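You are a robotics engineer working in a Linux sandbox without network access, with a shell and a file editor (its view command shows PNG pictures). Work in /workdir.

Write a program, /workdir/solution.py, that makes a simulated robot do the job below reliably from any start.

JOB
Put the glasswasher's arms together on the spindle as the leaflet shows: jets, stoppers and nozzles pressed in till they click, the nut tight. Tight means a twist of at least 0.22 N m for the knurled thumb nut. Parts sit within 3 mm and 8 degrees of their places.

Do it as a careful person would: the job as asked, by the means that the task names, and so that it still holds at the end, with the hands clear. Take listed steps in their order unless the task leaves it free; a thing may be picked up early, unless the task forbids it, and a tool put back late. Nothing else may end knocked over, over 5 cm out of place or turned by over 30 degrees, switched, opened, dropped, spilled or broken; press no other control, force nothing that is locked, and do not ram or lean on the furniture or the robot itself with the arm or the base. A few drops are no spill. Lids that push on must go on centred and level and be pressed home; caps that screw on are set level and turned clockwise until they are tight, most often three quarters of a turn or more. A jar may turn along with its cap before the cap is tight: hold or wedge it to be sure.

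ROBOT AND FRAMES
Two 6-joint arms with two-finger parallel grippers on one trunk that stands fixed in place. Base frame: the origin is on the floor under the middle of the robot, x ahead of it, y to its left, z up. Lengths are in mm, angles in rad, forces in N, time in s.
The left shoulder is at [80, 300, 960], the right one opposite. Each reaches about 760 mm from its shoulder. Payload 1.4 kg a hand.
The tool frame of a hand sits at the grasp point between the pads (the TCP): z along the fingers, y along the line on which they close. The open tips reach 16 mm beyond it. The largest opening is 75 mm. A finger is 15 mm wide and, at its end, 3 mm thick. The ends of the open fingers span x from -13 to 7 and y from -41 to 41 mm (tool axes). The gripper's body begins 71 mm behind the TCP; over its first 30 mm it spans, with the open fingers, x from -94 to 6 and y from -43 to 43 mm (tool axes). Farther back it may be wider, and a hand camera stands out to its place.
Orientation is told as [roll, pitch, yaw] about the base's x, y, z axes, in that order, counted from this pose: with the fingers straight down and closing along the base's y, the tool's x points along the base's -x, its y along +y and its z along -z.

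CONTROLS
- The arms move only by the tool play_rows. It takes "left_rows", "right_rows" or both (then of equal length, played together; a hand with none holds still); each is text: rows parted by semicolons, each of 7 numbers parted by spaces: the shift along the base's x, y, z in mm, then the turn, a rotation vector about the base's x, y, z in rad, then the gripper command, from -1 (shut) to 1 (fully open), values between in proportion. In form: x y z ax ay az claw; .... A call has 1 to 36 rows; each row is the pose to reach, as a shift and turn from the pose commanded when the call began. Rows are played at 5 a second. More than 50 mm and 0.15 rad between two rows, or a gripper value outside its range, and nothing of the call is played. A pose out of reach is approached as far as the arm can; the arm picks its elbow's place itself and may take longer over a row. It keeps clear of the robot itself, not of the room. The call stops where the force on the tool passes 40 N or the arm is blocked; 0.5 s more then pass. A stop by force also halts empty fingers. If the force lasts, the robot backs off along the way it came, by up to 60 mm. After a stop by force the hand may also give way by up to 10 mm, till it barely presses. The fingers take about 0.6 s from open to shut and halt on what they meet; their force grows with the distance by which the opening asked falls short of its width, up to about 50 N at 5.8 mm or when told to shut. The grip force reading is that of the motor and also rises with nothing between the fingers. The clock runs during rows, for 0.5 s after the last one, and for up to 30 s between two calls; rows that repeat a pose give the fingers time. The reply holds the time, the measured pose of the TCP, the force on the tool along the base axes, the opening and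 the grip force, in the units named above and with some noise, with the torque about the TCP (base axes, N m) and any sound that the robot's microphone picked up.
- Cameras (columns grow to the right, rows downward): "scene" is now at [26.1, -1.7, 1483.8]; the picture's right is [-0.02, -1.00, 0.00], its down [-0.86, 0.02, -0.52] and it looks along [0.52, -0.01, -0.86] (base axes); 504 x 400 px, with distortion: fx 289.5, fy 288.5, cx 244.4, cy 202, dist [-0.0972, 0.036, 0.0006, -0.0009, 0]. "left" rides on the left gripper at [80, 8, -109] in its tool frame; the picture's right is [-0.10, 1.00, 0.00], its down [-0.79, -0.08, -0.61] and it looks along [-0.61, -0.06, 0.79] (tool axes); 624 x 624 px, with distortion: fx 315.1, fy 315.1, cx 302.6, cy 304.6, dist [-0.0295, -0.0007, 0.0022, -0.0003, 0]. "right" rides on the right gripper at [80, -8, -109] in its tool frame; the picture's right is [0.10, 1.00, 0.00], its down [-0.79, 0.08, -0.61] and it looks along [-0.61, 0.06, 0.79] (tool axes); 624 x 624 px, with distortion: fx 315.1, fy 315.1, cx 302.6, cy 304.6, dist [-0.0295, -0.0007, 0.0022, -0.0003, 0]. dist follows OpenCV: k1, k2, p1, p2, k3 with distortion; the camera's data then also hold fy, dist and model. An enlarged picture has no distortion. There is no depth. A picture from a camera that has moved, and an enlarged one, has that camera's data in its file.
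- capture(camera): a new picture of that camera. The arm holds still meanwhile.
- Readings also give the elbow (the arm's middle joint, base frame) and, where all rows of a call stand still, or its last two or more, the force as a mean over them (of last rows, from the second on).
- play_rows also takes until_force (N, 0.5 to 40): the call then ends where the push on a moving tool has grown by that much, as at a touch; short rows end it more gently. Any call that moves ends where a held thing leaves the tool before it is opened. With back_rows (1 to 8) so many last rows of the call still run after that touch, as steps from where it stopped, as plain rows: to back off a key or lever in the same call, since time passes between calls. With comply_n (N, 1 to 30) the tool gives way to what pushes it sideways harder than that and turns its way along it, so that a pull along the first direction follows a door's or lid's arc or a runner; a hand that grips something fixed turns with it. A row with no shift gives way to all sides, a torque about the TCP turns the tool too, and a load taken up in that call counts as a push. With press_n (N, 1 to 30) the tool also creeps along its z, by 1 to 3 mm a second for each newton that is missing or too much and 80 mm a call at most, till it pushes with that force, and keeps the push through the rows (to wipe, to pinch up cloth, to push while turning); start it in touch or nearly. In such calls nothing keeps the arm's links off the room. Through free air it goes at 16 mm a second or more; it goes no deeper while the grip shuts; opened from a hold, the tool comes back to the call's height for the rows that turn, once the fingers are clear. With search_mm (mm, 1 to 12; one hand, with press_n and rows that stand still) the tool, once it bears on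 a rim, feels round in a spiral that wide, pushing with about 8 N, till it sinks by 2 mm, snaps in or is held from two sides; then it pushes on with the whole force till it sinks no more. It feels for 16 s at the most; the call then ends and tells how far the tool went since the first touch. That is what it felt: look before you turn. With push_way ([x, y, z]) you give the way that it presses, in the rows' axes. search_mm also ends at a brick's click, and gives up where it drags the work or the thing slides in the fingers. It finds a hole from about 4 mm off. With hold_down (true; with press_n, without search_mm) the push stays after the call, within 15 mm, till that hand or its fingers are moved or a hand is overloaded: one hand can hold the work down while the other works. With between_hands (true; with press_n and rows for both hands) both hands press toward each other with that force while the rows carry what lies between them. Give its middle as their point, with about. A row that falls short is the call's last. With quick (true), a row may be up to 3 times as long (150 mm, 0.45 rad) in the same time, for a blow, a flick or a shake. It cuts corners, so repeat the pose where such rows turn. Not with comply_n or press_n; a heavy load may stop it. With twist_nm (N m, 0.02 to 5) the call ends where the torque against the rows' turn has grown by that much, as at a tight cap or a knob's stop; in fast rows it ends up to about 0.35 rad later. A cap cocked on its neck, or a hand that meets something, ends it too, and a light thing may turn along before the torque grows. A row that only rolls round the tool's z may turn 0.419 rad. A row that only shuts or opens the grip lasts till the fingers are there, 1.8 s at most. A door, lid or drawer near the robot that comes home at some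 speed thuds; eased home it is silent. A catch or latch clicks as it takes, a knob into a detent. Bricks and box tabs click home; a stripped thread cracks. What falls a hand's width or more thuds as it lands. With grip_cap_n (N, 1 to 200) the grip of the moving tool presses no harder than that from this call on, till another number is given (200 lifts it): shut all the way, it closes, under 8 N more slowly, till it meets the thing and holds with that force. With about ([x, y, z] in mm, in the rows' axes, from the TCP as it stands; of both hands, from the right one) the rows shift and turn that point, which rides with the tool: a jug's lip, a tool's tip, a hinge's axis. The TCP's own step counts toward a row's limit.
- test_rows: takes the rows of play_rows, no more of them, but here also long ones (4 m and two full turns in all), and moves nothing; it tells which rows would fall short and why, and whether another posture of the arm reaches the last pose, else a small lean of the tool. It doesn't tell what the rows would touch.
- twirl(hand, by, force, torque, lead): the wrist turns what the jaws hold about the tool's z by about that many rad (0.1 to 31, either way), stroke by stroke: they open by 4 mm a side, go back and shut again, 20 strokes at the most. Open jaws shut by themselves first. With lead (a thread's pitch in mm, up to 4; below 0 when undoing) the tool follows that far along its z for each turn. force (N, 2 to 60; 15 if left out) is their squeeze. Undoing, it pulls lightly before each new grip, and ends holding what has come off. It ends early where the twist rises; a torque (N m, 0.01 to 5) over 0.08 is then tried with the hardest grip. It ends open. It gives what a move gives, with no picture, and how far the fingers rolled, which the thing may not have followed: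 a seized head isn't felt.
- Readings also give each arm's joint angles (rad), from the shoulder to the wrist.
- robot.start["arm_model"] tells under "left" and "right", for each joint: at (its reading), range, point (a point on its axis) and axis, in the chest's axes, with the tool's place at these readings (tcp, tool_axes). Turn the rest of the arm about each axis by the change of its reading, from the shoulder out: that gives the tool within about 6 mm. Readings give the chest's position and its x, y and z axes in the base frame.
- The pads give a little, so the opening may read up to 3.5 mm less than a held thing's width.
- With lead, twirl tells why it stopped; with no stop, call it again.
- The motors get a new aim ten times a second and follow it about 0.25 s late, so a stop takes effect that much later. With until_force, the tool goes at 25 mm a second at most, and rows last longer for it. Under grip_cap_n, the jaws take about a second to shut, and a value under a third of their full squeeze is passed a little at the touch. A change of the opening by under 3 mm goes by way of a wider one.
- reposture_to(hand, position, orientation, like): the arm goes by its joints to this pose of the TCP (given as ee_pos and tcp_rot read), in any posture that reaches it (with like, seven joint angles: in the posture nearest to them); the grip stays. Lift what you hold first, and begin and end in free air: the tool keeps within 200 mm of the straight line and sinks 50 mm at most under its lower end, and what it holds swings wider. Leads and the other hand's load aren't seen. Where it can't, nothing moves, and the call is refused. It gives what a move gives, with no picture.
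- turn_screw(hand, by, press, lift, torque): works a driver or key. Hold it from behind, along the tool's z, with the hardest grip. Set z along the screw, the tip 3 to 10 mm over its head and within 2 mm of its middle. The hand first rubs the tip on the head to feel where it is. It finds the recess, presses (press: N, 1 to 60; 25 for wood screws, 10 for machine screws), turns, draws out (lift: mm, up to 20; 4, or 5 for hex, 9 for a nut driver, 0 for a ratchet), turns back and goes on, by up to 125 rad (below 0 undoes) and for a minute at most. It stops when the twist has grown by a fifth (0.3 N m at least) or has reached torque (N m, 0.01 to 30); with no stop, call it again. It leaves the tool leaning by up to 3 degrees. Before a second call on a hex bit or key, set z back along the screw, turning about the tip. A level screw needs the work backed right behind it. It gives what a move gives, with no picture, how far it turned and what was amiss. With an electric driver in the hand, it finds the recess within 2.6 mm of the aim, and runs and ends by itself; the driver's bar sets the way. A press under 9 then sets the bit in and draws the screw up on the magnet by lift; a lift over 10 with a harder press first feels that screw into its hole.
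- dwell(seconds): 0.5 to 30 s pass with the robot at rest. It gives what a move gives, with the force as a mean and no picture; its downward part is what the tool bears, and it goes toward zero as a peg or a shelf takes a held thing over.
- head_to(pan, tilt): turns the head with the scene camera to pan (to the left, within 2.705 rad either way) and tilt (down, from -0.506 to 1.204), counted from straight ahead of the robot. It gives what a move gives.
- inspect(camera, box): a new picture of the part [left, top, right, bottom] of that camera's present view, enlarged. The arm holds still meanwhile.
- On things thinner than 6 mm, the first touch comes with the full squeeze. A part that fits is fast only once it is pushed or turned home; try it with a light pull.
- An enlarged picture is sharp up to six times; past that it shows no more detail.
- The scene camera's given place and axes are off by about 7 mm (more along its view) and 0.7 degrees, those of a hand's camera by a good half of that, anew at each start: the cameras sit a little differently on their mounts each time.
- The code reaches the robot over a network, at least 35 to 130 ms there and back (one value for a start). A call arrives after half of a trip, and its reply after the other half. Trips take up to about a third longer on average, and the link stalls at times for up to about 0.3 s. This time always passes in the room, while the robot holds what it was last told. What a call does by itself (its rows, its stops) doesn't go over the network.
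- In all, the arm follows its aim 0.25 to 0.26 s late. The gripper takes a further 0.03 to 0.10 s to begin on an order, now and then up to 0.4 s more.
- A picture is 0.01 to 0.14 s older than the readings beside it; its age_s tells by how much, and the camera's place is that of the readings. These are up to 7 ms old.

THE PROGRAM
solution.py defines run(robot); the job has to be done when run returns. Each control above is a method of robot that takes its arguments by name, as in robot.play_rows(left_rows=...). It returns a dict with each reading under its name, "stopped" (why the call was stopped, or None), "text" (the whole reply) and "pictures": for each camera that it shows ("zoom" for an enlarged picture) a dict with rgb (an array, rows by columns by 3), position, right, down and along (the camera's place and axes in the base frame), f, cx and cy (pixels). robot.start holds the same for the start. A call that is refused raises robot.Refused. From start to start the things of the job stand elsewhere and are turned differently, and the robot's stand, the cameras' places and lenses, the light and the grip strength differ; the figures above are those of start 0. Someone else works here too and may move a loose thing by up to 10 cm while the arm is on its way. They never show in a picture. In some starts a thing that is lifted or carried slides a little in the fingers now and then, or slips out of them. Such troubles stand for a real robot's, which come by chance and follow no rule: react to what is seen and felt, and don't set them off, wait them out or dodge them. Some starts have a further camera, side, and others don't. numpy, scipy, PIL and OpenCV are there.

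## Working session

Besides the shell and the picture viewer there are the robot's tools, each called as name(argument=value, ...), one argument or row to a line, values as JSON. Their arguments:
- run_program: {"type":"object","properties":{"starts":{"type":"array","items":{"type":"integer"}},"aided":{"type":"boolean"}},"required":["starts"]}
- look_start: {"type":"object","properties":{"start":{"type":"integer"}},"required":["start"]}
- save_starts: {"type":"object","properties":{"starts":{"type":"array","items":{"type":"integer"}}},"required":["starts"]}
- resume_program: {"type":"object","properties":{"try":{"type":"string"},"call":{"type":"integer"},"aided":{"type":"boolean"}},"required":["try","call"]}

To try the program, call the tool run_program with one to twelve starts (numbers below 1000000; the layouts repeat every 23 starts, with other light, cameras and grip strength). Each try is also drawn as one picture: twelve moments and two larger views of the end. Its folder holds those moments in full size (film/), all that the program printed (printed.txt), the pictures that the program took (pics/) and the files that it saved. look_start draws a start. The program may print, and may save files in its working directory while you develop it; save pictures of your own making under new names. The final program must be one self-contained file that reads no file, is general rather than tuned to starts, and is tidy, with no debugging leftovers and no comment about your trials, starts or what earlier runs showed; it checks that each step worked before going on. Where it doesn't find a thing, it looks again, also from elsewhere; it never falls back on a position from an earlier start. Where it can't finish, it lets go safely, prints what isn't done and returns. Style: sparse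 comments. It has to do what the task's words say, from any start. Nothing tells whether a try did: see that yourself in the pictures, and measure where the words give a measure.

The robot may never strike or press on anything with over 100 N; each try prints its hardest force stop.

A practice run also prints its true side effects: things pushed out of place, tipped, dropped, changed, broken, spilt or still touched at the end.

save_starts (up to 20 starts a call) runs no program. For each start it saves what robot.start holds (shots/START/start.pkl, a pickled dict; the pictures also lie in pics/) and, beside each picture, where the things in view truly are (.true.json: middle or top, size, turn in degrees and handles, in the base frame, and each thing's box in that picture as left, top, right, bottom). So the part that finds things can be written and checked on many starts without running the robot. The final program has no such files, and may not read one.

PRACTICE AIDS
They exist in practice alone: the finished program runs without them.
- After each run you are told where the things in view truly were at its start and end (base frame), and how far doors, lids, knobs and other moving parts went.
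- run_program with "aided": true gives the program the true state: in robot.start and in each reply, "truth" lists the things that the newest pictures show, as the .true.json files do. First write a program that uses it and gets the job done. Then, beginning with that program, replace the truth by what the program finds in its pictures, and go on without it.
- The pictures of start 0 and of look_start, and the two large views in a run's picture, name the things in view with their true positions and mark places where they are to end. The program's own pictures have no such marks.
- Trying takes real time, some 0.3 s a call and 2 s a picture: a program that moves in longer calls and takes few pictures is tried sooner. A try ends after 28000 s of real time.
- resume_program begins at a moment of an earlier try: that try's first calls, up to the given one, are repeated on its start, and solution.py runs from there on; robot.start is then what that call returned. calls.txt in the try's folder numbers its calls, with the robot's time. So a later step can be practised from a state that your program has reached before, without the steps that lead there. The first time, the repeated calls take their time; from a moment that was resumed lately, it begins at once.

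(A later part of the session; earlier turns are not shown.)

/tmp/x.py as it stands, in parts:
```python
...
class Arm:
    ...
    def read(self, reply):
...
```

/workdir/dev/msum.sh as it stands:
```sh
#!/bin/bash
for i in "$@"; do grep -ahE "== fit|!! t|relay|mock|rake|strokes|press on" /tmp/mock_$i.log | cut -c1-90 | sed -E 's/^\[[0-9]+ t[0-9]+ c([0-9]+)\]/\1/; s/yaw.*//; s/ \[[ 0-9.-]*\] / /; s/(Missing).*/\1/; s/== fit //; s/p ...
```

```bash
cd /workdir && (python3 dev/mock.py 0.15 040_start5:11 > /tmp/m11.out 2>&1 &) ; (python3 dev/mock.py 0.15 040_start0:12 > /tmp/m12.out 2>&1 &) ; cat src/n_job.py
```

```text
class Seat:
    """A place in the assembly. A plug's host is the arm that it goes into."""

    def __init__(self, kind, pose, host=STAND):
        self.kind, self.pose, self.host = kind, pose, host
        self.thing, self.clicked, self.done = None, False, False
        rise = SPINDLE_TOP + 19 - pose[2, 3] + TABLE if host is STAND else 30.
        poses = [pose] if kind.round else [pose, pose @ level((0, 0, 0), np.pi)]
        self.goal = Insertion(kind, poses, rise, 30. * (host is STAND and kind is not NUT))

    def receive(self, thing, pose):
        self.thing, self.clicked, thing.fitted, thing.pose = thing, False, True, pose


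def leaflet_steps(stand):
    """The seats of each step, in the leaflet's order."""
    def stacked(kind, height, yaw=0):
        return [Seat(kind, stand @ level(height * UP, yaw * DEG))]

    def plugs(kind, arm, first):
        return [Seat(kind, arm[0].pose @ level((x, 0, z - kind.stem)), arm[0].kind)
                for x, z in arm[0].kind.sockets[first:first + kind.count]]

    wash, rinse = stacked(WASH, 31.5, 90), stacked(RINSE, 83.5)
    return [stacked(BUSH, 19.5), wash, plugs(BLUE, wash, 0) + plugs(YELLOW, wash, 4), plugs(STOPPER, wash, 6),
            stacked(SLEEVE, 53.5), rinse, stacked(BUSH, 101.5), stacked(NUT, 113.5), plugs(NOZZLE, rinse, 0)]


class Fitting(Handling):
    """Threads rings and arms on the spindle, presses plugs in and screws the nut down."""

    PITCH = 1.5
    THREAD_START = 9.5  # how far over its seat the nut meets the thread
    LEAD = 1.2  # a held plug or nut lies that much farther from the camera than it looks
    TRIALS = [(0, 0), (0, 0), (-1.2, 0), (1.2, 0), (-2.4, 0), (2.4, 0), (0, 1), (0, -1)]  # aims: forth and aside

    def aim(self, hand, host, solids, point):
        """Looks at the held thing and a point of its host together.

        Tells how far off this camera sees that point, and whether the thing has moved in the fingers.
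        """
        kind = hand.held.kind
        top = apply(hand.pose @ hand.hold, kind.height * UP)
        picture = hand.zoom((point + top) / 2, norm(top - point) / 2 + 12 if kind.round else 70)
        slid = self.measure_hold(hand, picture)
        seen, share = close_fit(self.sight(picture, host, point), solids, host.pose, vec(1, 1, .7, .002, .002, .004),
                                apply(inverse(host.pose), point), 4. if host.kind is STAND else 1.5)
        shift = apply(seen @ inverse(host.pose), point) - point
        note("aim", share, shift)  #dev
        show("aim", picture, (solids, seen), (kind.solids, picture.tool @ hand.hold), text=f"{share:.2f}")  #dev
        return shift * (share > .3), slid

    def twist(self, hand, pose, angle, force):
        """Turns the held thing from a pose about the upright, bearing down, as far as there is room; tells that angle."""
        others, path, turned = self.scene.without(hand.held), [], 0.
        for part in np.linspace(0, angle, int(abs(angle) / .15) + 2)[1:]:
            tool = moved(pose, rotation=part * UP) @ inverse(hand.hold)
            q = hand.chain.reach(tool, 0.)
            if q is None or hand.clearance(others, tool, hand.opening, q) < .5:
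                break
            path, turned = path + [q], part
        if path:
            hand.follow(path, 45., free=False, push=force)
        note("  twist", turned / DEG, hand.foot - pose[:3, 3], "F", hand.force)  #dev
        return turned

    def entries(self, hand, seat):
        """Gets the held thing's foot past the mouth of its seat, and anew if asked again.

        Yields the seat's pose as the hand finds it, and the height of letting go.
        """
        kind, host = seat.kind, self.scene.of(seat.host)[0]
        pose, drop = self.carry(hand, seat.goal)
        if kind.stem:
            ring = copy(min(host.kind.solids, key=lambda solid: norm(apply(host.pose, solid.centre) - pose[:3, 3])))
            ring.colour = ""
            mouth, solids = kind.stem, [ring]
        else:
            mouth, solids = apply(host.pose, SPINDLE_TOP * UP)[2] - pose[2, 3], STAND.solids[3:5]
        point, shift = pose[:3, 3] + mouth * UP, np.zeros(3)
        ahead, snug = unit(np.cross(hand.pose[:3, 1], UP)), kind.stem > 0 or kind is NUT
        for number, (forth, aside) in enumerate(self.TRIALS):
            self.poise(hand, moved(pose, shift), mouth)
            shift, slid = self.aim(hand, host, solids, point)
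            if slid:
                continue
            trial = forth * ahead + aside * np.cross(UP, ahead)
            shift += trial * (1 if kind.stem else 2) - self.LEAD * ahead * snug
            truth(self, hand, seat, shift)  #dev
            target = point + shift + .4 * hand.inward(point)  # the wrist yields outward at a touch
            sunk, turned = moved(pose, target - point + (mouth - 5) * UP), 0.
            hand.line_up(hand.spot, target - UP, .8 if snug else 1.2)
            hand.swing_by(hand.spot, target[2] - 6 - hand.foot[2], free=False)
            note("  swung", forth, aside, hand.foot - point - shift, "F", hand.force)  #dev
            for means in ("nudge", "push", "twist", None):
                if hand.clicked or target[2] - hand.foot[2] > (1.4 - .4 * number if kind.stem and not means else 3.5):
                    note("  entered", kind.name, hand.side, hand.pose, forth, aside, means, hand.foot - point - shift)  #dev
                    yield moved(pose, shift, turned * UP), drop
                    break
                if means == "twist" and kind.round:
                    turned = self.twist(hand, sunk, -30 * DEG, 3.)
                elif means:
                    hand.push(sunk @ inverse(hand.hold), (5 if means == "nudge" else 14) / hand.give())
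                    note("  pushed", means, hand.foot - point - shift, "F", hand.force)  #dev
            self.aim(hand, host, solids, point)  #dev
            hand.relax()
            hand.rise(max(target[2] + 7 - hand.foot[2], 5))
        raise Trouble("it does not go in")

    def thread_on(self, hand, seat):
        """Lowers a ring or an arm's hub down the spindle."""
        thing = hand.held
        pose, drop = next(self.entries(hand, seat))
        if hand.foot[2] > pose[2, 3] + drop + 25:
            self.lower(hand, pose, drop + 15, 10., free=False)
        for swivel in vec(-1, 1, -2, 2, 0) * (10 if seat.kind.round else 1.5) * DEG:
            if self.lower(hand, pose, drop - 2, free=False) < 4.5:
                break
            if not swivel:
                raise Trouble("it does not go down")
            if not self.measure_hold(hand):
                self.twist(hand, moved(pose, (hand.foot[2] - pose[2, 3] - 3) * UP), swivel, 2.)
        self.let_go(hand, seat.goal.play, seat.goal.rise - drop - 8, not drop)
        seat.receive(thing, seat.pose)

    def push_till_click(self, hand, tool):
        for force in (5, 9, 14):
            if not hand.clicked:
                hand.push(tool, force)
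                note("  push", force, hand.foot - apply(tool, hand.spot), hand.force)  #dev

    def plug_in(self, hand, seat):
        thing = hand.held
        for pose, _ in self.entries(hand, seat):
            self.push_till_click(hand, pose @ inverse(hand.hold))
            if hand.clicked or hand.foot[2] < pose[2, 3] + .5:
                break
        hand.relax()
        place = np.r_[hand.foot[:2], seat.pose[2, 3]]
        self.let_go(hand, seat.goal.play, seat.goal.rise)
        seat.receive(thing, level(place))
        seat.clicked = hand.clicked

    def protrusion(self, hand, seat):
        """How far a close-up shows a plug above its seat, measured against its arm; None if it shows too little."""
        kind, host, point = seat.kind, self.scene.of(seat.host)[0], apply(seat.pose, seat.kind.stem * UP)
        picture = hand.zoom(point, 34)
        seen, arm_share = close_fit(self.sight(picture, host, point), host.kind.solids, host.pose,
                                    vec(1, 1, .7, .002, .002, .004), apply(inverse(host.pose), point))
        home, view = seen @ inverse(host.pose) @ seat.pose, self.sight(picture, seat.thing, point)
        fits = [fit_pose([view], kind.solids, moved(home, height * UP), vec(.2, .2, 1, .01, .01, .001), (1.5, .8, .6),
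                         kind.centre) for height in (0, 2)]
        pose, share, _ = max(fits, key=lambda fit: fit[1])
        note("protrusion", kind.name, arm_share, share, gap(pose, home)[:3], "clicked", seat.clicked)  #dev
        show("proud", picture, (host.kind.solids, seen), (kind.solids, pose), text=f"{gap(pose, home)[2]:.2f}")  #dev
        truth(self, hand, seat)  #dev
        return gap(pose, home)[2] if min(arm_share, share) > .4 else None

    def press_on(self, seat):
        """Presses on a plug's top with the shut fingertips."""
        hand, tool, tip = self.planner().press(seat.thing)
        note("press on", hand.side, tool)  #dev
        self.push_till_click(hand, moved(self.touch(seat.thing, hand, tool, tip), -1.5 * UP))
        hand.relax()
        hand.rise(25)
        seat.clicked = hand.clicked if hand.clicks else seat.clicked

    def secure(self, seat):
        """Presses on a plug until it has clicked and does not stand proud. A silent one must look home after two presses."""
        for presses in range(4):
            height = self.protrusion(self.active, seat)
            if (presses or height is None or height < 1.4) if seat.clicked else (presses > 1 and height is not None and height < 1):
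                seat.thing.pose, seat.done = seat.pose, True
                return
            if presses < 3:
                self.press_on(seat)
        seat.thing.fitted, seat.thing = False, None
        raise Trouble("it does not click")

    def start_nut(self, hand, seat):
        thing = hand.held
        pose, _ = next(self.entries(hand, seat))
        pose = moved(pose, self.THREAD_START * UP)
        hand.push(pose @ inverse(hand.hold), 3.)
        turned = self.twist(hand, pose, -60 * DEG, 3.)
        if hand.foot[2] < pose[2, 3] - 5:
            raise Trouble("the nut does not take the thread")
        hand.weight = 0.
        hand.relax()
        self.let_go(hand, 8, 0)
        seat.receive(thing, moved(seat.pose, (self.THREAD_START + turned / 2 / np.pi * self.PITCH) * UP))

    def nut_tool(self, foot, heading, lean):
        axes = tool_axes(heading, lean)
        return frame(axes, foot + 14 * UP - axes @ pad_point(lean, 8))

    def plan_strokes(self, seat):
        """The hand, lean, and first and last heading of the longest clockwise stroke, and a heading to come down at."""
        others, best = self.scene.without(seat.thing), (0,)
        for hand, lean in product(self.hands, vec(0, 12, 22, 30, 36, 42) * DEG):
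            run = []
            for heading in np.arange(200, -201, -5) * DEG:
                tools = [self.nut_tool(seat.pose[:3, 3] + height * UP, heading, lean) for height in (0, self.THREAD_START, 35)]
                low, high, above = (hand.chain.reach(tool, .06) for tool in tools)
                if low is None or high is None or high[2] < .62 or hand.clearance(others, tools[0], 56, low) < 3:
                    run = []
                    continue
                run = (run if run and np.abs(low - run[-1][1]).max() < .3 else [])[-34:] + [(heading, low, above)]
                inlets = [(q[2], inlet) for inlet, _, q in run if q is not None]
                merit = len(run) + 2 * (hand is self.active) - lean
                if inlets and merit > best[0]:
                    best = merit, hand, lean, run[0][0], heading, max(inlets)[1]
        if best[0] < 5:
            raise Trouble("no room to turn the nut")
        return best[1:]

    def circle_nut(self, hand, foot, lean, start, end):
        """Takes the open fingers round the nut from one heading to another."""
        headings = np.linspace(start, end, int(abs(end - start) / .2) + 2)[1:]
        hand.follow([hand.line(*[self.nut_tool(foot, heading, lean)] * 2)[-1] for heading in headings])

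    def stroke(self, hand, axis, span, careful):
        """Turns the gripped nut clockwise; tells by how much, and whether its twist has risen to tight."""
        start, turned, torques = hand.pose, 0., []
        for end in -np.linspace(0, span, int(span / (12 * DEG)) + 2 if careful else 2)[1:]:
            tools = [level(axis + angle / 2 / np.pi * self.PITCH * UP, angle) @ level(-axis) @ start
                     for angle in np.linspace(turned, end, int((turned - end) / .14) + 2)[1:]]
            path = [q for q in (hand.chain.reach(tool, -.03) for tool in tools) if q is not None]
            if not path or hand.follow(path, 45., free=False, push=2.):
                break
            turned = end
            torques.append(hand.torque[2])
            note("  stroke", end / DEG, "T", hand.torque, "F", hand.force, hand.opening)  #dev
            if torques[-1] > .48:
                return -turned, True
        return -turned, False

    def tighten(self, seat):
        nut, base = seat.thing, seat.pose[:3, 3]
        hand, lean, first, last, inlet = self.plan_strokes(seat)
        note("strokes", hand.side, lean / DEG, first / DEG, last / DEG, inlet / DEG)  #dev
        if hand is not self.active or hand.opening < 2 * NUT.radius + 8 or norm(hand.pose[:3, 3] - nut.middle) > 20:
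            self.active.rise(30)
        self.take_turn(hand)
        hand.set_opening(56)
        height, pinch, hand.width, total = nut.pose[2, 3] - base[2], pad_point(lean, 8), 2 * NUT.radius, 0.
        hand.travel(self.scene.without(nut) if norm(hand.pose[:3, 3] - nut.middle) < 20 else self.scene,
                    self.nut_tool(base + 35 * UP, inlet, lean))
        hand.settle_at(self.nut_tool(base + height * UP, inlet, lean), pinch, 2.5)
        heading = inlet
        while not seat.done and total < 14 * 2 * np.pi:
            self.circle_nut(hand, base + height * UP, lean, heading, first)
            hand.settle_at(self.nut_tool(base + height * UP, first, lean), pinch, 2.5)
            nut.pose = moved(seat.pose, height * UP)
            if self.measure(hand, nut, nut.middle) is False:
                raise Missing(nut)
            height = np.clip(height + .4 * (nut.pose[2, 3] - base[2] - height), 0, self.THREAD_START + 3)
            hand.set_opening(0)
            if not hand.width - 4.5 < hand.opening < hand.width + 2:
                raise Trouble("the nut is not between the fingers")
            turned, tight = self.stroke(hand, base, first - last, height < 3.4 + (first - last) / 2 / np.pi * self.PITCH)
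            height, total = max(height - turned / 2 / np.pi * self.PITCH, 0), total + max(turned, .5)
            note("stroke done", turned / DEG, "height", height, "turns", total / 2 / np.pi, tight)  #dev
            hand.relax()
            hand.set_opening(56)
            heading, seat.done = first - turned, tight and height < 3
        self.circle_nut(hand, base + height * UP, lean, heading, inlet)
        hand.rise(30)
        if not seat.done:
            raise Hopeless("the nut does not get tight")
        nut.pose = seat.pose


class Job(Fitting):
    def __init__(self, robot):
        super().__init__(robot)
        self.steps, self.deadlocks = [], 0
        self.setbacks = (Trouble, robot.Refused, np.linalg.LinAlgError)

    @property
    def seats(self):
        return [seat for step in self.steps for seat in step]

    @property
    def due(self):
        """The number of the first step that is not done."""
        return next((k for k, step in enumerate(self.steps) if not all(seat.done for seat in step)), None)

    def future(self, last=None):
        """The scene with the seats filled, up to those of a step or all."""
        seats = [seat for step in self.steps[:last] for seat in step if not seat.thing]
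        return self.scene.plus(*[Thing(seat.kind, seat.pose) for seat in seats])

    def shift(self, thing, goal=None, bold=False):
        """Moves a thing to where it is in nobody's way and can go on to its goal; tells whether there was a way."""
        plan = self.planner(bold).relay(thing, goal, self.spots, self.future())
        note("relay", thing, plan and plan[2].poses[0], plan and plan[0])  #dev
        if plan:
            self.set_down(self.pick(plan[1]), plan[2])
        return bool(plan)

    def dislodge(self, thing, goal=None):
        """Gets a part out of a tight spot with a crooked grip, or else by raking; tells whether there was a way."""
        return self.shift(thing, goal, bold=True) or self.rake(thing)

    def rearrange(self, things, goal):
        """Makes a move possible that is not: by a stopover, by towing, or by clearing its way."""
        for thing in sorted(things, key=lambda thing: not thing.upright):
            if self.shift(thing, goal):
                return
            if not thing.kind.round and (plan := self.planner().tow(thing, goal)):
                return self.tow(*plan)
        if any(self.shift(other) for other in self.planner().blockers(things, goal)[:4]):
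            return
        if not any(self.dislodge(thing, goal) for thing in things if thing.kind.round or self.deadlocks):
            self.deadlocks, self.shunned = self.deadlocks + 1, []
            if self.deadlocks > 4:
                raise Hopeless(f"{things[0].kind.name}: no way to get at it")
            raise Missing(things[self.deadlocks % len(things)])

    def clear_way(self, arm, number):
        """Moves one part that this arm would cover or strike; tells whether there was one."""
        later = next((k for k, step in enumerate(self.steps) if k > number and not step[0].kind.round), None)
        future = self.future(later).without(*self.scene.loose(arm.kind))
        ghost = Thing(arm.kind, arm.pose)
        for thing in self.scene.without(*self.scene.of(arm.kind)).loose():
            points = apply(thing.pose, thing.kind.skin)
            nearness = ghost.distance(np.c_[points[:, :2], np.full(len(points), ghost.middle[2])], 150.).min()
            if nearness > 140:
                continue
            trapped = ghost.distance(points).min() < 4 or Planner(self.hands, future).move([thing], None) is None
            if trapped and (self.shift(thing) or self.dislodge(thing)):
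                return True
        return False

    def finish(self, seat):
        """Sees to a thing that is at its seat but not yet known to be home."""
        thing = seat.thing
        if seat.kind is NUT:
            return self.tighten(seat)
        if seat.kind.stem:
            if norm(self.active.pose[:3, 3] - thing.middle) > 70:
                self.look_at(thing)
            return self.secure(seat)
        if not self.shows_there(thing, 3):
            raise Missing(thing)
        thing.pose, seat.done = seat.pose, True

    def advance(self, number):
        """Does the next thing that a step needs."""
        seats = [seat for seat in self.steps[number] if not seat.done]
        for seat in seats:
            if seat.thing:
                return self.finish(seat)
        if not any(self.scene.loose(seat.kind) for seat in seats):
            self.search(lambda: any(self.scene.loose(seat.kind) for seat in seats))
        seats = [seat for seat in seats if self.scene.loose(seat.kind)]
        if not seats:
            raise Hopeless("a part is not to be found")
        if not seats[0].kind.round and self.clear_way(seats[0], number):
            return
        planner = self.planner()
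        for seat in seats:
            things = self.scene.loose(seat.kind)
            stuck = [thing for thing in things if norm(thing.pose[:3, 3] - seat.pose[:3, 3]) < 12]
            if plan := planner.move(stuck or things, seat.goal):
                note("== fit", seat.kind.name, seat.pose[:3, 3], plan[0])  #dev
                hand = self.pick(plan[1])
                if seat.kind.stem:
                    self.plug_in(hand, seat)
                elif seat.kind is NUT:
                    self.start_nut(hand, seat)
                else:
                    self.thread_on(hand, seat)
                return self.shunned.clear()
        self.rearrange(self.scene.loose(seats[0].kind), seats[0].goal)

    def withdraw(self):
        """Takes the hand up out of the work, opening it first if it is empty."""
        hand = self.active
        hand.relax()
        if not hand.held and hand.opening < hand.width + 6:
            hand.set_opening(hand.width + 7)
        threaded = norm((hand.foot - self.stand.middle)[:2]) < 25
        height = TABLE + SPINDLE_TOP + 25 if threaded else self.scene.ground(hand.foot[None])[0] + 60
        hand.rise(max(height - hand.foot[2], 20 * (hand.foot[2] < TABLE + SPINDLE_TOP)))

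    def recover(self, trouble):
        note("!! recover", type(trouble).__name__, *trouble.args)  #dev
        if not isinstance(trouble, Missing):
            self.withdraw()
            return self.put_away(self.active) if self.active.held else None
        thing = trouble.args[0]
        place = thing.middle
        self.scene.things = self.scene.without(thing).things
        for seat in self.seats:
            seat.thing = None if seat.thing is thing else seat.thing
        self.withdraw()
        for seat in self.steps[self.due]:
            if seat.kind is thing.kind and not seat.thing and norm((seat.pose[:3, 3] - place)[:2]) < 12:
                for height in (0, self.THREAD_START, self.THREAD_START / 2) if seat.kind is NUT else (0,):
                    probe = Thing(seat.kind, moved(seat.pose, height * UP))
                    probe.fitted = True
                    if self.shows_there(probe, 5):
                        self.scene.things.append(probe)
                        return seat.receive(probe, probe.pose)
        self.search(lambda: thing.kind not in self.lacking(), np.r_[place[:2], TABLE + 10])

    def heed_pops(self):
        """If a plug was heard to pop out that had not just snapped in, all plugs are to be checked again."""
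        if any(min(accumulate(hand.clicks), default=0) < 0 for hand in self.hands):
            note("!! stray pop")  #dev
            for seat in self.seats:
                seat.clicked, seat.done = False, seat.done and not seat.kind.stem
        for hand in self.hands:
            hand.clicks = []

    def assemble(self):
        if not self.steps:
            self.survey()
            stand = self.stand
            stand.pose = level(np.r_[apply(stand.pose, 40 * UP)[:2], TABLE], yaw_of(stand.pose))
            self.steps = leaflet_steps(stand.pose)
        tries, trouble = [16 + 5 * len(step) for step in self.steps], None
        while self.due is not None:
            tries[self.due] -= 1
            if tries[self.due] < 0:
                raise Hopeless(f"{self.steps[self.due][0].kind.name}: too many tries")
            try:
                keep("step", self)  #dev
                if trouble:
                    self.recover(trouble)
                else:
                    self.advance(self.due)
                trouble = None
            except self.setbacks as error:
                note("!! trouble", repr(error), traceback.format_exc().splitlines()[-4].strip())  #dev
                trouble = error
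            self.heed_pops()

    def stand_back(self):
        """Puts down what is still held and takes both hands out of the way."""
        for _ in range(3):
            try:
                if self.active.held:
                    self.withdraw()
                    self.put_away(self.active)
                for hand in (self.active, *self.hands):
                    self.park(hand)
                return
            except self.setbacks:
                if not self.active.held:
                    self.active.set_opening(75)
                self.active.rise(60)


def run(robot):
    job = Job(robot)
    try:
        job.assemble()
    except (Hopeless, *job.setbacks) as reason:
        print("Stopped:", reason)
    job.stand_back()
    left = [seat.kind.name for seat in job.seats if not seat.done]
    print("Not fitted: " + (", ".join(left) or "any part") if left or not job.steps else "All parts are fitted and the nut is tight.")
```

```bash
cd /workdir && cat src/m_handling.py src/l_watch.py
```

```text
class Handling(Watch):
    """Picks things up and puts them down."""

    def __init__(self, robot):
        super().__init__(robot)
        self.shunned = []  # poses of the tool at grasps that have come to nothing
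        self.alarms = []  # where a close-up has missed a part; if it is found there again, it is just hard to see
        self.origin = None  # where the held thing was taken from

    def planner(self, bold=False):
        return Planner(self.hands, self.scene, self.shunned, bold)

    def close_up(self, hand, kind, point):
        return hand.zoom(point, kind.radius + 14 if kind.round else 70)

    def sight(self, picture, thing, point):
        """A close-up of a point of a thing, with all that may hide it there."""
        held = [(hand.held.kind.solids, hand.pose @ hand.hold) for hand in self.hands if hand.held not in (None, thing)]
        picture = copy(picture)
        picture.blocked = covered(picture, held, int(picture.f / 220))
        ray, radius = np.linspace(picture.eye, point, 60), 35 if thing.kind.round else 100
        near = [other for other in self.scene.without(thing, self.active.held).things
                if other.distance(ray, radius + 1).min() < radius]
        return picture, [(gripper(picture.opening)[:-2], picture.tool)] + [(o.kind.solids, o.pose) for o in near]

    def reconsider(self, view, thing, pose, share):
        """The best fit of a loose thing in a close-up: this one, or else one farther off or another way up."""
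        kind = thing.kind
        guesses = [(thing.pose, slack(kind, thing.pose, 5) * (1, 1, 1, 1, 1, 2))]
        if kind.stem:
            guesses.insert(0, (flipped(kind, thing.pose), slack(kind, flipped(kind, thing.pose), 1.2)))
        for start, spread in guesses:
            if share < (.7 if kind.round else .55):
                other = close_fit(view, kind.solids, start, spread, kind.centre)
                note("  other", share, other[1])  #dev
                if other[1] > max(share + .1, .55):
                    pose, share = other
        if kind.round and share < (.45 if thing.upright else .78):
            for start in rests(kind, apply(pose, kind.centre) if share > .45 else thing.middle, self.scene):
                other = close_fit(view, kind.solids, start, slack(kind, start, 3), kind.centre)
                if other[1] > max(share + (.05 if start[2, 2] > .7 else .1), .65):
                    note("  rest", share, other[1], Thing(kind, other[0]))  #dev
                    pose, share = other
        return face_checked(view[0], pose) if kind is NUT and share > .55 else pose, share

    def measure(self, hand, thing, point):
        """Looks closely at a thing; tells whether it is still about where it was, or None if it is hidden."""
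        kind = thing.kind
        view = self.sight(self.close_up(hand, kind, point), thing, point)
        shown = len(outline(view[0], kind.solids, thing.pose, view[1])[0])
        if shown < 35:
            note("measure", thing, "hidden")  #dev
            show("hidden", view[0], (kind.solids, thing.pose))  #dev
            return None
        pose, share = close_fit(view, kind.solids, thing.pose, slack(kind, thing.pose, 1.2), kind.centre)
        if shown > 80 and not thing.fitted:
            pose, share = self.reconsider(view, thing, pose, share)
        there = share > .55 or share > .3 and (filling([view], kind, pose) > .4 if kind.round else share > .4)
        note("measure", thing, share, gap(pose, thing.pose)[:3], gap(pose, thing.pose)[3:] / DEG, there, shown)  #dev
        show("measure", view[0], (kind.solids, pose), text=f"{share:.2f}")  #dev
        if there:
            thing.pose = pose
        return bool(there)

    def measure_hold(self, hand, picture=None):
        """Finds how the held thing sits in the fingers; tells whether it has slid or swivelled."""
        thing, kind = hand.held, hand.held.kind
        picture = picture or self.close_up(hand, kind, apply(hand.pose, hand.pinch))
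        tool, pinch = picture.tool, apply(inverse(hand.hold), hand.pinch)
        expected, view = tool @ hand.hold, self.sight(picture, thing, apply(tool, hand.pinch))
        across = unit(np.cross(tool[:3, 1], UP))
        axes = np.kron(np.eye(2), np.c_[across, tool[:3, 1], np.cross(across, tool[:3, 1])])
        pose, share = close_fit(view, kind.solids, expected, axes * vec(.8, .4, 1.6, .02, .08, .02), pinch, 2.)
        if share < .62:
            spread = axes * vec(2, .4, 3, .2 if kind.round else .03, .15, .08)
            wider = close_fit(view, kind.solids, expected, spread, pinch, 2.)
            note("  wider", share, wider[1])  #dev
            if wider[1] > share + .08:
                pose, share = wider
        change = gap(pose @ frame(position=pinch), expected @ frame(position=pinch))
        note("hold", kind.name, share, change[:3], change[3:] / DEG)  #dev
        show("hold", picture, (kind.solids, pose), text=f"{share:.2f}")  #dev
        if share < .3:
            return False
        hand.take(thing, inverse(tool) @ pose, hand.pinch, hand.width)
        return norm(change[:3]) > 3 or norm(change[3:]) > 4 * DEG

    def look_at(self, thing, skip=0):
        """Takes a hand to where its camera has a clear view of a thing; further such places differ in heading."""
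        others, options, headings = self.scene.without(thing), [], []
        for hand, heading, lean, back in product(self.hands, HEADINGS, vec(0, 20, 35, 48) * DEG, (0, 50, 90)):
            tool = frame(tool_axes(heading, lean), thing.middle + turn(heading * UP) @ [-back, 0, 60])
            if (awkward := posture_cost(hand, tool)) is not None:
                options.append((awkward + (hand is not self.active) + back / 200, hand, heading, tool))
        for _, hand, heading, tool in sorted(options, key=lambda option: option[0]):
            q = hand.chain.reach(tool)
            if (q is None or any(abs(wrap(heading - other)) < .6 for other in headings)
                    or hand.clearance(self.scene, tool, 75, q) < 8 or hidden(hand, others, tool, thing.middle)):
                continue
            headings.append(heading)
            if len(headings) > skip:
                self.take_turn(hand)
                if hand.opening < 70 and hand.chain.reach(moved(tool, 40 * UP)) is not None:
                    hand.travel(self.scene, moved(tool, 40 * UP))
                hand.set_opening(75)
                hand.travel(self.scene, tool)
                return hand
        return None

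    def shows_there(self, thing, within):
        """Whether a look from here, or else from two other sides, shows a thing that near its pose."""
        pose = thing.pose
        for skip in (None, 0, 1):
            hand = self.active if skip is None else self.look_at(thing, skip)
            if hand and self.measure(hand, thing, thing.middle) and norm(gap(thing.pose, pose)[:3]) < within:
                return True
            thing.pose = pose
        return False

    def grip(self, grasp):
        hand, thing = grasp.hand, grasp.thing
        note("grip", hand.side, thing, grasp.tool, "open", grasp.opening, "lift", grasp.lift, grasp.cramped)  #dev
        self.take_turn(hand)
        hand.set_opening(grasp.opening)
        hand.travel(self.scene, moved(grasp.tool, grasp.lift))
        thing.pose, hand.width, site = grasp.pose, grasp.width, apply(grasp.tool, grasp.pinch)
        self.shunned.append(grasp.tool)
        if self.measure(hand, thing, site) is False and all(norm(thing.middle - place) > 4 for place in self.alarms):
            self.alarms.append(thing.middle)
            raise Missing(thing)
        tool = grasp.updated(7)
        if norm(gap(tool, grasp.tool)[:3]) > 1.5:  # the play of the joints may have misled the camera
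            hand.settle_at(moved(tool, .85 * grasp.lift), grasp.pinch, 1.5, 2)
            self.measure(hand, thing, site)
            tool = grasp.updated(5)
        for share in (.8, .6, .4, .2, 0) if grasp.cramped else (.55, .2, 0):
            stage = moved(tool, share * grasp.lift)
            hand.nudge(stage, grasp.pinch, 8.)
            miss = hand.settle_at(stage, grasp.pinch, 1.8, int(grasp.cramped))
            note("  stage", share, miss)  #dev
            if max(norm(miss[:2]), miss[2]) > 8:
                raise Trouble("the fingers meet something")
        miss = hand.settle_at(tool, grasp.pinch, 1.3)
        note("  at grasp", miss, gap(hand.pose, tool)[3:] / DEG)  #dev
        self.measure(hand, thing, site)
        if norm(miss) > 3.5 or norm(apply(thing.pose, grasp.site) - apply(tool, grasp.pinch)) > 4:
            raise Trouble("it is not amid the pads")
        hand.set_opening(0)
        note("  closed", hand.opening, hand.reply[hand.side + "_finger_force"], "width", grasp.width)  #dev
        if not grasp.width - 4.5 < hand.opening < grasp.width + 2:
            raise Missing(thing)
        hand.take(thing, squeezed(thing.kind, inverse(hand.pose) @ thing.pose, grasp.site), grasp.pinch, grasp.width)
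        self.origin = Goal(thing.kind, [thing.pose], drop=10.)

    def pick(self, grasp):
        self.grip(grasp)
        hand = grasp.hand
        hand.weight, start, heard = grasp.thing.kind.weight, hand.pose, len(hand.clicks)
        hand.follow(hand.line(moved(start, 4 * UP)) + hand.line(moved(start, grasp.lift), moved(start, 4 * UP)), 12.)
        del hand.clicks[heard:]  # a plug that is drawn out of a socket may pop
        self.measure_hold(hand)
        return hand

    def carry(self, hand, goal):
        """Brings the held thing over its goal; tells the pose it is to have there and how high it is let go."""
        for _ in range(3):
            plans = (self.planner(bold).put(hand, hand.held, hand.hold, hand.width, goal) for bold in (False, True))
            if (plan := next(filter(None, plans), None)) is None:
                break
            _, tool, drop = plan
            pose = tool @ hand.hold
            note("carry", tool, "drop", drop)  #dev
            hand.travel(self.scene, moved(tool, goal.rise * UP))
            if not self.measure_hold(hand):
                return pose, drop
        raise Trouble("no way to put it down")

    def lower(self, hand, pose, height, step=4., **options):
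        """Takes the held thing to a height over a pose; tells how far above that it stays."""
        tool = moved(pose @ inverse(hand.hold), height * UP)
        if hand.follow(hand.line(tool)[:-1] + [hand.near_angles(tool, hand.spot)], step, **options):
            raise Trouble("stopped on the way")
        note("  lower", height, hand.foot - pose[:3, 3], gap(hand.pose @ hand.hold, pose)[3:] / DEG, "F", hand.force)  #dev
        return hand.foot[2] - pose[2, 3] - height

    def let_go(self, hand, play, rise, rests=True, retreat=0.):
        if rests and hand.weight:
            hand.weight = 0.
            hand.relax()
        hand.release()
        hand.set_opening(hand.width + 2 * play)
        if retreat:
            hand.glide(moved(hand.pose, -retreat * hand.pose[:3, 2]), 6.)
        hand.rise(rise)

    def set_down(self, hand, goal):
        thing = hand.held
        pose, drop = self.carry(hand, goal)
        self.lower(hand, pose, drop + 8, 8.)
        for depth in (1.5, 5):
            if self.lower(hand, pose, drop - depth, free=False) > depth - 1 and not drop:
                break
        self.let_go(hand, goal.play, goal.rise - drop, not drop, goal.retreat)
        thing.pose = goal.poses[0] if thing.kind.round else pose
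        if goal.retreat or self.measure(hand, thing, apply(pose @ inverse(hand.hold), hand.pinch)) is False:
            raise Missing(thing)

    def put_away(self, hand):
        """Sets the held thing down on a free spot, or else back where it was."""
        planner, thing = self.planner(), hand.held
        goals = [*islice(planner.stopovers(thing, self.spots), 20), self.origin,
                 *islice(planner.stopovers(thing, self.spots, "lying"), 30 * thing.kind.round)]
        for goal in goals:
            if planner.put(hand, thing, hand.hold, hand.width, goal):
                return self.set_down(hand, goal)
        self.drop_gently(hand)

    def drop_gently(self, hand):
        """Lets go just over a free spot, however the thing is held."""
        thing, others = hand.held, self.scene.without(hand.held)
        axes = [level((0, 0, 0), yaw) @ frame(hand.pose[:3, :3]) for yaw in sorted(HEADINGS, key=abs)]
        for goal, tool in product(islice(self.planner().stopovers(thing, self.spots), 12), axes):
            points = apply(tool @ hand.hold, thing.kind.skin)
            tool = moved(tool, goal.poses[0][:3, 3] - np.r_[points.mean(0)[:2], points[:, 2].min() - 3])
            tool = moved(tool, max(3 - hand.clearance(Scene([]), tool, hand.width + 14), 0) * UP)
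            if (q := hand.chain.reach(tool)) is not None and hand.room_at(others, q) > 1.5:
                hand.travel(self.scene, tool)
                self.let_go(hand, 7, 30, False)
                raise Missing(thing)
        raise Trouble("nowhere to put it down")

    def tow(self, grasp, changes):
        hand, thing = grasp.hand, grasp.thing
        self.grip(grasp)
        start, before = hand.pose, thing.pose
        hand.follow([hand.line(change @ start, change @ start)[-1] for change in changes], 12., free=False)
        after = hand.pose @ hand.hold
        self.let_go(hand, 7, 40)
        thing.pose = level(np.r_[after[:2, 3], before[2, 3]], yaw_of(after))
        if not self.shows_there(thing, 5):
            raise Missing(thing)

    def poise(self, hand, pose, mouth):
        """Comes down to just over a pose's mouth, along the way in which the shoulder swings."""
        slant = hand.swing(pose[:3, 3] + mouth * UP)[:, 1]
        for height in (14, 7):
            self.lower(hand, moved(pose, height * (slant / slant[2] - UP)), mouth + height, 6.)

    def touch(self, thing, hand, tool, tip):
        """Sets the shut fingertips on a part's top; tells the tool's pose there."""
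        self.take_turn(hand)
        hand.set_opening(0)
        hand.travel(self.scene, moved(tool, 20 * UP))
        hand.hold, hand.spot, hand.clicks = frame(position=tip), tip, []
        self.poise(hand, tool @ hand.hold, 0.)
        if self.measure(hand, thing, thing.middle) is False:
            raise Missing(thing)
        hand.line_up(tip, thing.top, .8)
        hand.swing_by(tip, thing.top[2] - 2 - hand.foot[2], free=False)
        note("  touched", hand.foot - thing.top, hand.force)  #dev
        return moved(tool, thing.top - apply(tool, tip))

    def rake(self, thing):
        """Sweeps a small part that cannot be gripped out of its nook, if there is a way, and has it sought anew."""
        planner = self.planner()
        if plan := thing.kind.round and not planner.move([thing], None) and planner.rake(thing):
            start, end, hand, hand.spot = plan
            note("rake", hand.side, thing, start, end)  #dev
            self.take_turn(hand)
            hand.set_opening(0)
            hand.hold = frame(position=hand.spot)
            hand.travel(self.scene, moved(start, 25 * UP))
            for height in (14, 6, 0):
                hand.settle_at(moved(start, height * UP), hand.spot, 1.3, 3)
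            note("  rake from", hand.foot - apply(start, hand.spot), hand.force)  #dev
            hand.glide(end, 4., free=False)
            note("  raked", hand.foot - apply(end, hand.spot), hand.force)  #dev
            hand.relax()
            hand.rise(20)
            raise Missing(thing)


# The left hand's viewpoints (x, y, z, heading and lean in degrees); the right hand's mirror them.
VIEWPOINTS = [(300, 330, 990, 0, -5), (290, 510, 980, 25, 0), (390, 580, 960, 50, 10), (450, 560, 960, -30, 20),
              (500, 480, 950, 10, 22), (520, 330, 960, -5, 20), (470, 400, 920, -75, 30), (380, 300, 930, -100, -10),
              (450, 230, 940, 65, 5), (510, 170, 960, -25, 25), (480, 80, 950, -70, 30), (400, 60, 950, 15, 20),
              (310, 110, 970, -20, -5)]


class Watch:
    """Both hands, and what their cameras tell of the table."""

    def __init__(self, robot):
        self.hands = [Hand(robot, side) for side in SIDES]
        self.active, self.scene = self.hands[0], Scene()
        self.spots = None  # points of the table among the things

    @property
    def stand(self):
        return self.scene.of(STAND)[0]

    def lacking(self):
        return [kind for kind in FIXTURES + PARTS if len(self.scene.of(kind)) < kind.count]

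    def park(self, hand):
        if norm(gap(hand.pose, hand.home)[:3]) > 40:
            hand.travel(self.scene, hand.home)

    def take_turn(self, hand):
        for other in self.hands:
            if other is not hand:
                self.park(other)
        hand.lost |= hand is not self.active  # a stop of the other arm resets this one's command too
        self.active = hand

    def viewpoints(self, shift=(0, 0, 0), swing=0):
        return [(hand, frame(tool_axes(SIDES[hand.side] * (heading + swing) * DEG, lean * DEG),
                             (vec(x, y, z) + shift) * [1, SIDES[hand.side], 1]))
                for hand in self.hands for x, y, z, heading, lean in VIEWPOINTS]

    def viewpoints_near(self, place, count=7):
        def distance(viewpoint):
            camera = viewpoint[0].camera_at(viewpoint[1])
            pixel = camera.project(place)
            seen = camera.local(place)[2] > 50 and camera.shows(pixel, 50)
            return norm(camera.eye - place) + 1e3 * (not seen or sample(covered(camera), pixel[None, None])[0, 0])

        viewpoints = self.viewpoints()
        return [viewpoints[k] for k in sorted(np.argsort([distance(viewpoint) for viewpoint in viewpoints])[:count])]

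    def photograph(self, viewpoints):
        pictures = []
        for hand, pose in viewpoints:
            try:
                self.take_turn(hand)
                hand.travel(self.scene, pose)
            except Trouble:
                continue
            if hand.opening < 70:
                hand.set_opening(75)
            pictures.append(hand.look())
        return pictures

    def calibrate(self, pictures):
        calibration = Calibration({hand.side: hand.chain for hand in self.hands}, pictures)
        calibration.align_pairs()
        calibration.adjust()
        for hand in self.hands:
            own = [picture for picture in pictures if picture.side == hand.side]
            share = fit_fingers(hand.chain, own)
            note("fingers", hand.side, len(own), share, gap(hand.chain.grip, np.eye(4)))  #dev
            white = np.median([gripper_grey(picture) for picture in own], 0)
            for picture in own:
                picture.white, picture.tool = white, picture.tool @ hand.chain.grip
            hand.lens = own[0]

    def survey(self):
        pictures = self.photograph(self.viewpoints())
        self.calibrate(pictures)
        find_things(self.scene, Overhead(pictures), FIXTURES + PARTS, 3.)
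        if len(self.scene.things) < 8 and not self.search(lambda: len(self.scene.things) >= 8, first=1):
            raise Trouble("the things are not to be seen")
        change = levelling(self.scene)
        note("levelling", apply(change, [500, 0, 740]) - [500, 0, 740], turn_of(change[:3, :3]) / DEG)  #dev
        for hand in self.hands:
            hand.chain.rebase(change)
        for picture in pictures:
            picture.pose, picture.tool = change @ picture.pose, change @ picture.tool
        for thing in self.scene.things[1:]:
            thing.pose = change @ thing.pose
            if thing.kind in (STAND, RACK, WASH, RINSE):
                thing.pose = level(np.r_[thing.pose[:2, 3], TABLE], yaw_of(thing.pose))
        for thing in self.scene.things[1:]:
            thing.pose, share = identify(thing.kind, thing.pose, self.scene.without(thing), pictures)
            note("found", thing, share)  #dev
            if thing.kind.round and share < .55:
                self.scene.things.remove(thing)
        find_things(self.scene, Overhead(pictures), FIXTURES + PARTS)
        keep("survey", pictures)  #dev
        note("second find", *[f"{fmt(t)} {t.share:.2f}" for t in self.scene.things[-3:]], len(self.scene.things))  #dev
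        if self.lacking():
            self.search(lambda: not self.lacking(), first=1)
        if not self.scene.of(STAND):
            raise Trouble("the stand is not to be seen")
        outline = np.vstack([apply(thing.pose, thing.kind.solids[0].points) for thing in self.scene.things[1:]])
        planes = ConvexHull(outline[:, :2]).equations
        grid = np.array(list(product(range(300, 640, 15), range(-540, 541, 15), [TABLE])))
        self.spots = grid[(grid[:, :2] @ planes[:, :2].T + planes[:, 2] < 0).all(1)]

    def review(self, pictures):
        """Brings what is known of the loose parts up to date."""
        for thing in self.scene.loose():
            kind, others = thing.kind, self.scene.without(thing)
            views = others.views(pictures, thing.middle, kind.radius * .7)
            if sum(norm(picture.eye - thing.middle) < 480 for picture, _ in views) < 3:
                continue
            unmoved = fit_pose(views, kind.solids, thing.pose, slack(kind, thing.pose, 1.5), (2.5, 1.5), kind.centre)[1]
            pose, share = identify(kind, thing.pose, others, pictures)
            if share < .25 and unmoved < .4:
                note("gone", thing, share)  #dev
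                self.scene.things.remove(thing)
            elif share > unmoved + .15:
                note("moved", thing, "to", Thing(thing.kind, pose), unmoved, share)  #dev
                thing.pose = pose
        known = len(self.scene.things)  #dev
        find_things(self.scene, Overhead(pictures), FIXTURES + PARTS, 1.5)
        note("review", *[f"{fmt(t)} {t.share:.2f}" for t in self.scene.things[known:]], "lacking", [k.name for k in self.lacking()])  #dev
        keep("review", (self, pictures))  #dev

    def search(self, found, place=None, first=0):
        """Looks round a place, then over the whole table from changing viewpoints, till found() says so."""
        rounds = [self.viewpoints(), self.viewpoints((-15, -45, -10), 25), self.viewpoints((-40, 40, 25), -25)][first:]
        for viewpoints in ([] if place is None else [self.viewpoints_near(place)]) + rounds:
            self.review(self.photograph(viewpoints))
            if found():
                return True
        return False
```

```bash
cd /workdir && cat > dev/lint.py <<'E'
import ast,sys,collections,builtins,symtable
src=open(sys.argv[1]).read(); t=ast.parse(src)
use=collections.Counter()
for n in ast.walk(t):
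    if isinstance(n,ast.Name) and isinstance(n.ctx,ast.Load): use[n.id]+=1
    if isinstance(n,ast.Attribute) and isinstance(n.ctx,ast.Load): use[n.attr]+=1
for n in ast.walk(t):
    if isinstance(n,(ast.FunctionDef,ast.ClassDef)) and not use[n.name] and not n.name.startswith('__'): print('unused def',n.name,n.lineno)
    if isinstance(n,(ast.Import,ast.ImportFrom)):
        for a in n.names:
            if not use[(a.asname or a.name).split('.')[0]]: print('unused import',a.name)
    if isinstance(n,ast.Attribute) and isinstance(n.ctx,ast.Store) and not use[n.attr]: print('unused attr',n.attr,n.lineno)
    if isinstance(n,ast.Name) and isinstance(n.ctx,ast.Store) and not use[n.id] and n.id!='_': print('unused name',n.id,n.lineno)
    if isinstance(n,ast.FunctionDef):
        loads={m.id for m in ast.walk(n) if isinstance(m,ast.Name) and isinstance(m.ctx,ast.Load)}
        for v in {m.id for m in ast.walk(n) if isinstance(m,ast.Name) and isinstance(m.ctx,ast.Store)}|{a.arg for a in n.args.args}:
            if v not in loads and v not in('_','self'): print('unused local',n.name,v)
top=symtable.symtable(src,'x','exec'); G={s.get_name() for s in top.get_symbols() if s.is_assigned() or s.is_imported() or s.is_namespace()}
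def walk(tb):
    for s in tb.get_symbols():
        if s.is_global() and s.is_referenced() and s.get_name() not in G and not hasattr(builtins,s.get_name()): print('undefined',s.get_name(),tb.get_name())
    for c in tb.get_children(): walk(c)
walk(top)
print('long lines',[(i+1,len(l)) for i,l in enumerate(src.splitlines()) if len(l)>125])
E
python3 dev/lint.py /tmp/x.py; sleep 120; cat /tmp/m11.out /tmp/m12.out | tail; dev/msum.sh 11 12; ls runs | grep -E '^04[01]' | tr '\n' ' '; df -h /workdir | tail -1
```

```text
unused local squeezed kind
unused local calibrate share
undefined self top
long lines [(1365, 130), (1835, 130), (1940, 127), (1957, 126), (2549, 132), (2580, 127), (2833, 134)]
Traceback (most recent call last):
  File "/workdir/dev/mock.py", line 111, in <module>
    d,seed=a.split(':'); mock(sorted(glob.glob(f'runs/{d}/keep/*step.pkl'))[0],int(seed),float(sys.argv[1]))
                              ~~~~~~~~~~~~~~~~~~~~~~~~~~~~~~~~~~~~~~~~~~~~~^^^
IndexError: list index out of range
Traceback (most recent call last):
  File "/workdir/dev/mock.py", line 111, in <module>
    d,seed=a.split(':'); mock(sorted(glob.glob(f'runs/{d}/keep/*step.pkl'))[0],int(seed),float(sys.argv[1]))
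                              ~~~~~~~~~~~~~~~~~~~~~~~~~~~~~~~~~~~~~~~~~~~~~^^^
IndexError: list index out of range
6 bush 2.55;14 relay blue jet@[546.1 -2.6 745.2] ;23 wash arm 2.33;26 blue jet 0.76;29 blue jet 0.41;32 blue jet 0.53;34 blue jet 2.47;38 P;39 yellow jet 0.44;41 yellow jet 2.60;44 stopper 0.41;48 relay stopper@[ 632.9 -175.8 739.7] ;50 stopper 0.12;53 P;54 sleeve 0.41;60 rinse arm 1.29;62 bush 0.54;65 nut 0.81;71 strokes left 42.00 40.00 -95.00;82 nozzle 0.41;84 mock: slip nozzle@[569.5 -6.8 752. ] ;84 !! trouble Missing;86 nozzle 1.23;90 nozzle 4.26;93 P;95 nozzle 2.40;97 relay nozzle@[569.5 -6.8 752. ] ;109 relay nozzle@[569.5 -6.8 752. ] ;114 !! trouble Missing;115 relay nozzle@[569.5 -6.8 752. ] ;126 relay nozzle@[569.5 -6.8 752. ] ;132 !! trouble Missing;133 relay nozzle@[569.5 -6.8 752. ] ;146 relay nozzle@[569.5 -6.8 752. ] ;152 !! trouble Missing;153 relay nozzle@[569.5 -6.8 752. ] ;165 relay nozzle@[569.5 -6.8 752. ] ;171 !! trouble Missing;172 relay nozzle@[569.5 -6.8 752. ] ;183 relay nozzle@[569.5 -6.8 752. ] ;189 !! trouble Missing;190 relay nozzle@[569.5 -6.8 752. ] ;201 relay nozzle@[569.5 -6.8 752. ] ;207 !! trouble Missing;208 relay nozzle@[569.5 -6.8 752. ] ;221 relay nozzle@[569.5 -6.8 752. ] ;227 !! trouble Missing;228 relay nozzle@[569.5 -6.8 752. ] ;241 relay nozzle@[569.5 -6.8 752. ] ;247 !! trouble Missing;248 relay nozzle@[569.5 -6.8 752. ] ;260 relay nozzle@[569.5 -6.8 752. ] ;266 !! trouble Missing;267 relay nozzle@[569.5 -6.8 752. ] ;278 relay nozzle@[569.5 -6.8 752. ] ;284 !! trouble Missing;285 relay nozzle@[569.5 -6.8 752. ] ;298 relay nozzle@[569.5 -6.8 752. ] ;303 !! trouble Missing;304 relay nozzle@[569.5 -6.8 752. ] ;316 relay nozzle@[569.5 -6.8 752. ] ;322 !! trouble Missing;323 relay nozzle@[569.5 -6.8 752. ] ;335 relay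 nozzle@[569.5 -6.8 752. ] ;340 !! trouble Missing;341 relay nozzle@[569.5 -6.8 752. ] ;352 relay nozzle@[569.5 -6.8 752. ] ;358 !! trouble Missing;
8 bush 2.57;17 relay blue jet@[474.1 -50. 745.2] ;42 relay blue jet@[474.1 -50. 745.2] ;51 relay yellow jet@[596.5 20.9 740.7] ;61 relay nozzle@[ 531.6 -105.3 745.3] ;68 wash arm 3.09;72 blue jet 0.41;75 blue jet 0.76;78 P;80 blue jet 0.41;83 mock: slip blue jet@[ 540.1 -167.9 753. ] ;83 !! trouble Missing;86 yellow jet 0.12;90 yellow jet 0.41;99 relay blue jet@[ 535. -225.9 740. ] ;100 mock: slip blue jet@[ 336.3 -213. 748. ] ;100 !! trouble Missing;117 relay blue jet@[ 336.3 -213. 748. ] ;119 blue jet 0.12;121 P;122 relay blue jet@[ 540.1 -167.9 753. ] ;131 relay blue jet@[ 540.1 -167.9 753. ] ;138 !! trouble Missing;139 relay blue jet@[ 540.1 -167.9 753. ] ;150 relay blue jet@[ 540.1 -167.9 753. ] ;156 !! trouble Missing;158 relay blue jet@[ 540.1 -167.9 753. ] ;167 relay blue jet@[ 540.1 -167.9 753. ] ;174 !! trouble Missing;175 relay blue jet@[ 540.1 -167.9 753. ] ;184 relay blue jet@[ 540.1 -167.9 753. ] ;190 !! trouble Missing;191 relay blue jet@[ 540.1 -167.9 753. ] ;201 relay blue jet@[ 540.1 -167.9 753. ] ;208 !! trouble Missing;209 relay blue jet@[ 540.1 -167.9 753. ] ;219 relay blue jet@[ 540.1 -167.9 753. ] ;225 !! trouble Missing;226 relay blue jet@[ 540.1 -167.9 753. ] ;235 relay blue jet@[ 540.1 -167.9 753. ] ;242 !! trouble Missing;243 relay blue jet@[ 540.1 -167.9 753. ] ;253 relay blue jet@[ 540.1 -167.9 753. ] ;259 !! trouble Missing;260 relay blue jet@[ 540.1 -167.9 753. ] ;269 relay blue jet@[ 540.1 -167.9 753. ] ;276 !! trouble Missing;277 relay blue jet@[ 540.1 -167.9 753. ] ;286 relay blue jet@[ 540.1 -167.9 753. ] ;293 !! trouble Missing;294 relay blue jet@[ 540.1 -167.9 753. ] ;305 relay blue jet@[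 540.1 -167.9 753. ] ;311 !! trouble Missing;312 relay blue jet@[ 540.1 -167.9 753. ] ;323 relay blue jet@[ 540.1 -167.9 753. ] ;330 !! trouble Missing;331 relay blue jet@[ 540.1 -167.9 753. ] ;340 relay blue jet@[ 540.1 -167.9 753. ] ;347 !! trouble Missing;348 relay blue jet@[ 540.1 -167.9 753. ] ;357 relay blue jet@[ 540.1 -167.9 753. ] ;364 !! trouble Missing;365 relay blue jet@[ 540.1 -167.9 753. ] ;375 relay blue jet@[ 540.1 -167.9 753. ] ;382 !! trouble Missing;383 relay blue jet@[ 540.1 -167.9 753. ] ;393 relay blue jet@[ 540.1 -167.9 753. ] ;400 !! trouble Missing;
040_start10 040_start12 040_start13 040_start14 040_start15 040_start16 040_start18 040_start19 040_start3 040_start6 040_start7 040_start8 041_start26 041_start3 041_start32 041_start49 041_start55 041_start9 /dev/vda        252G  3.8G   78G   5% /
```

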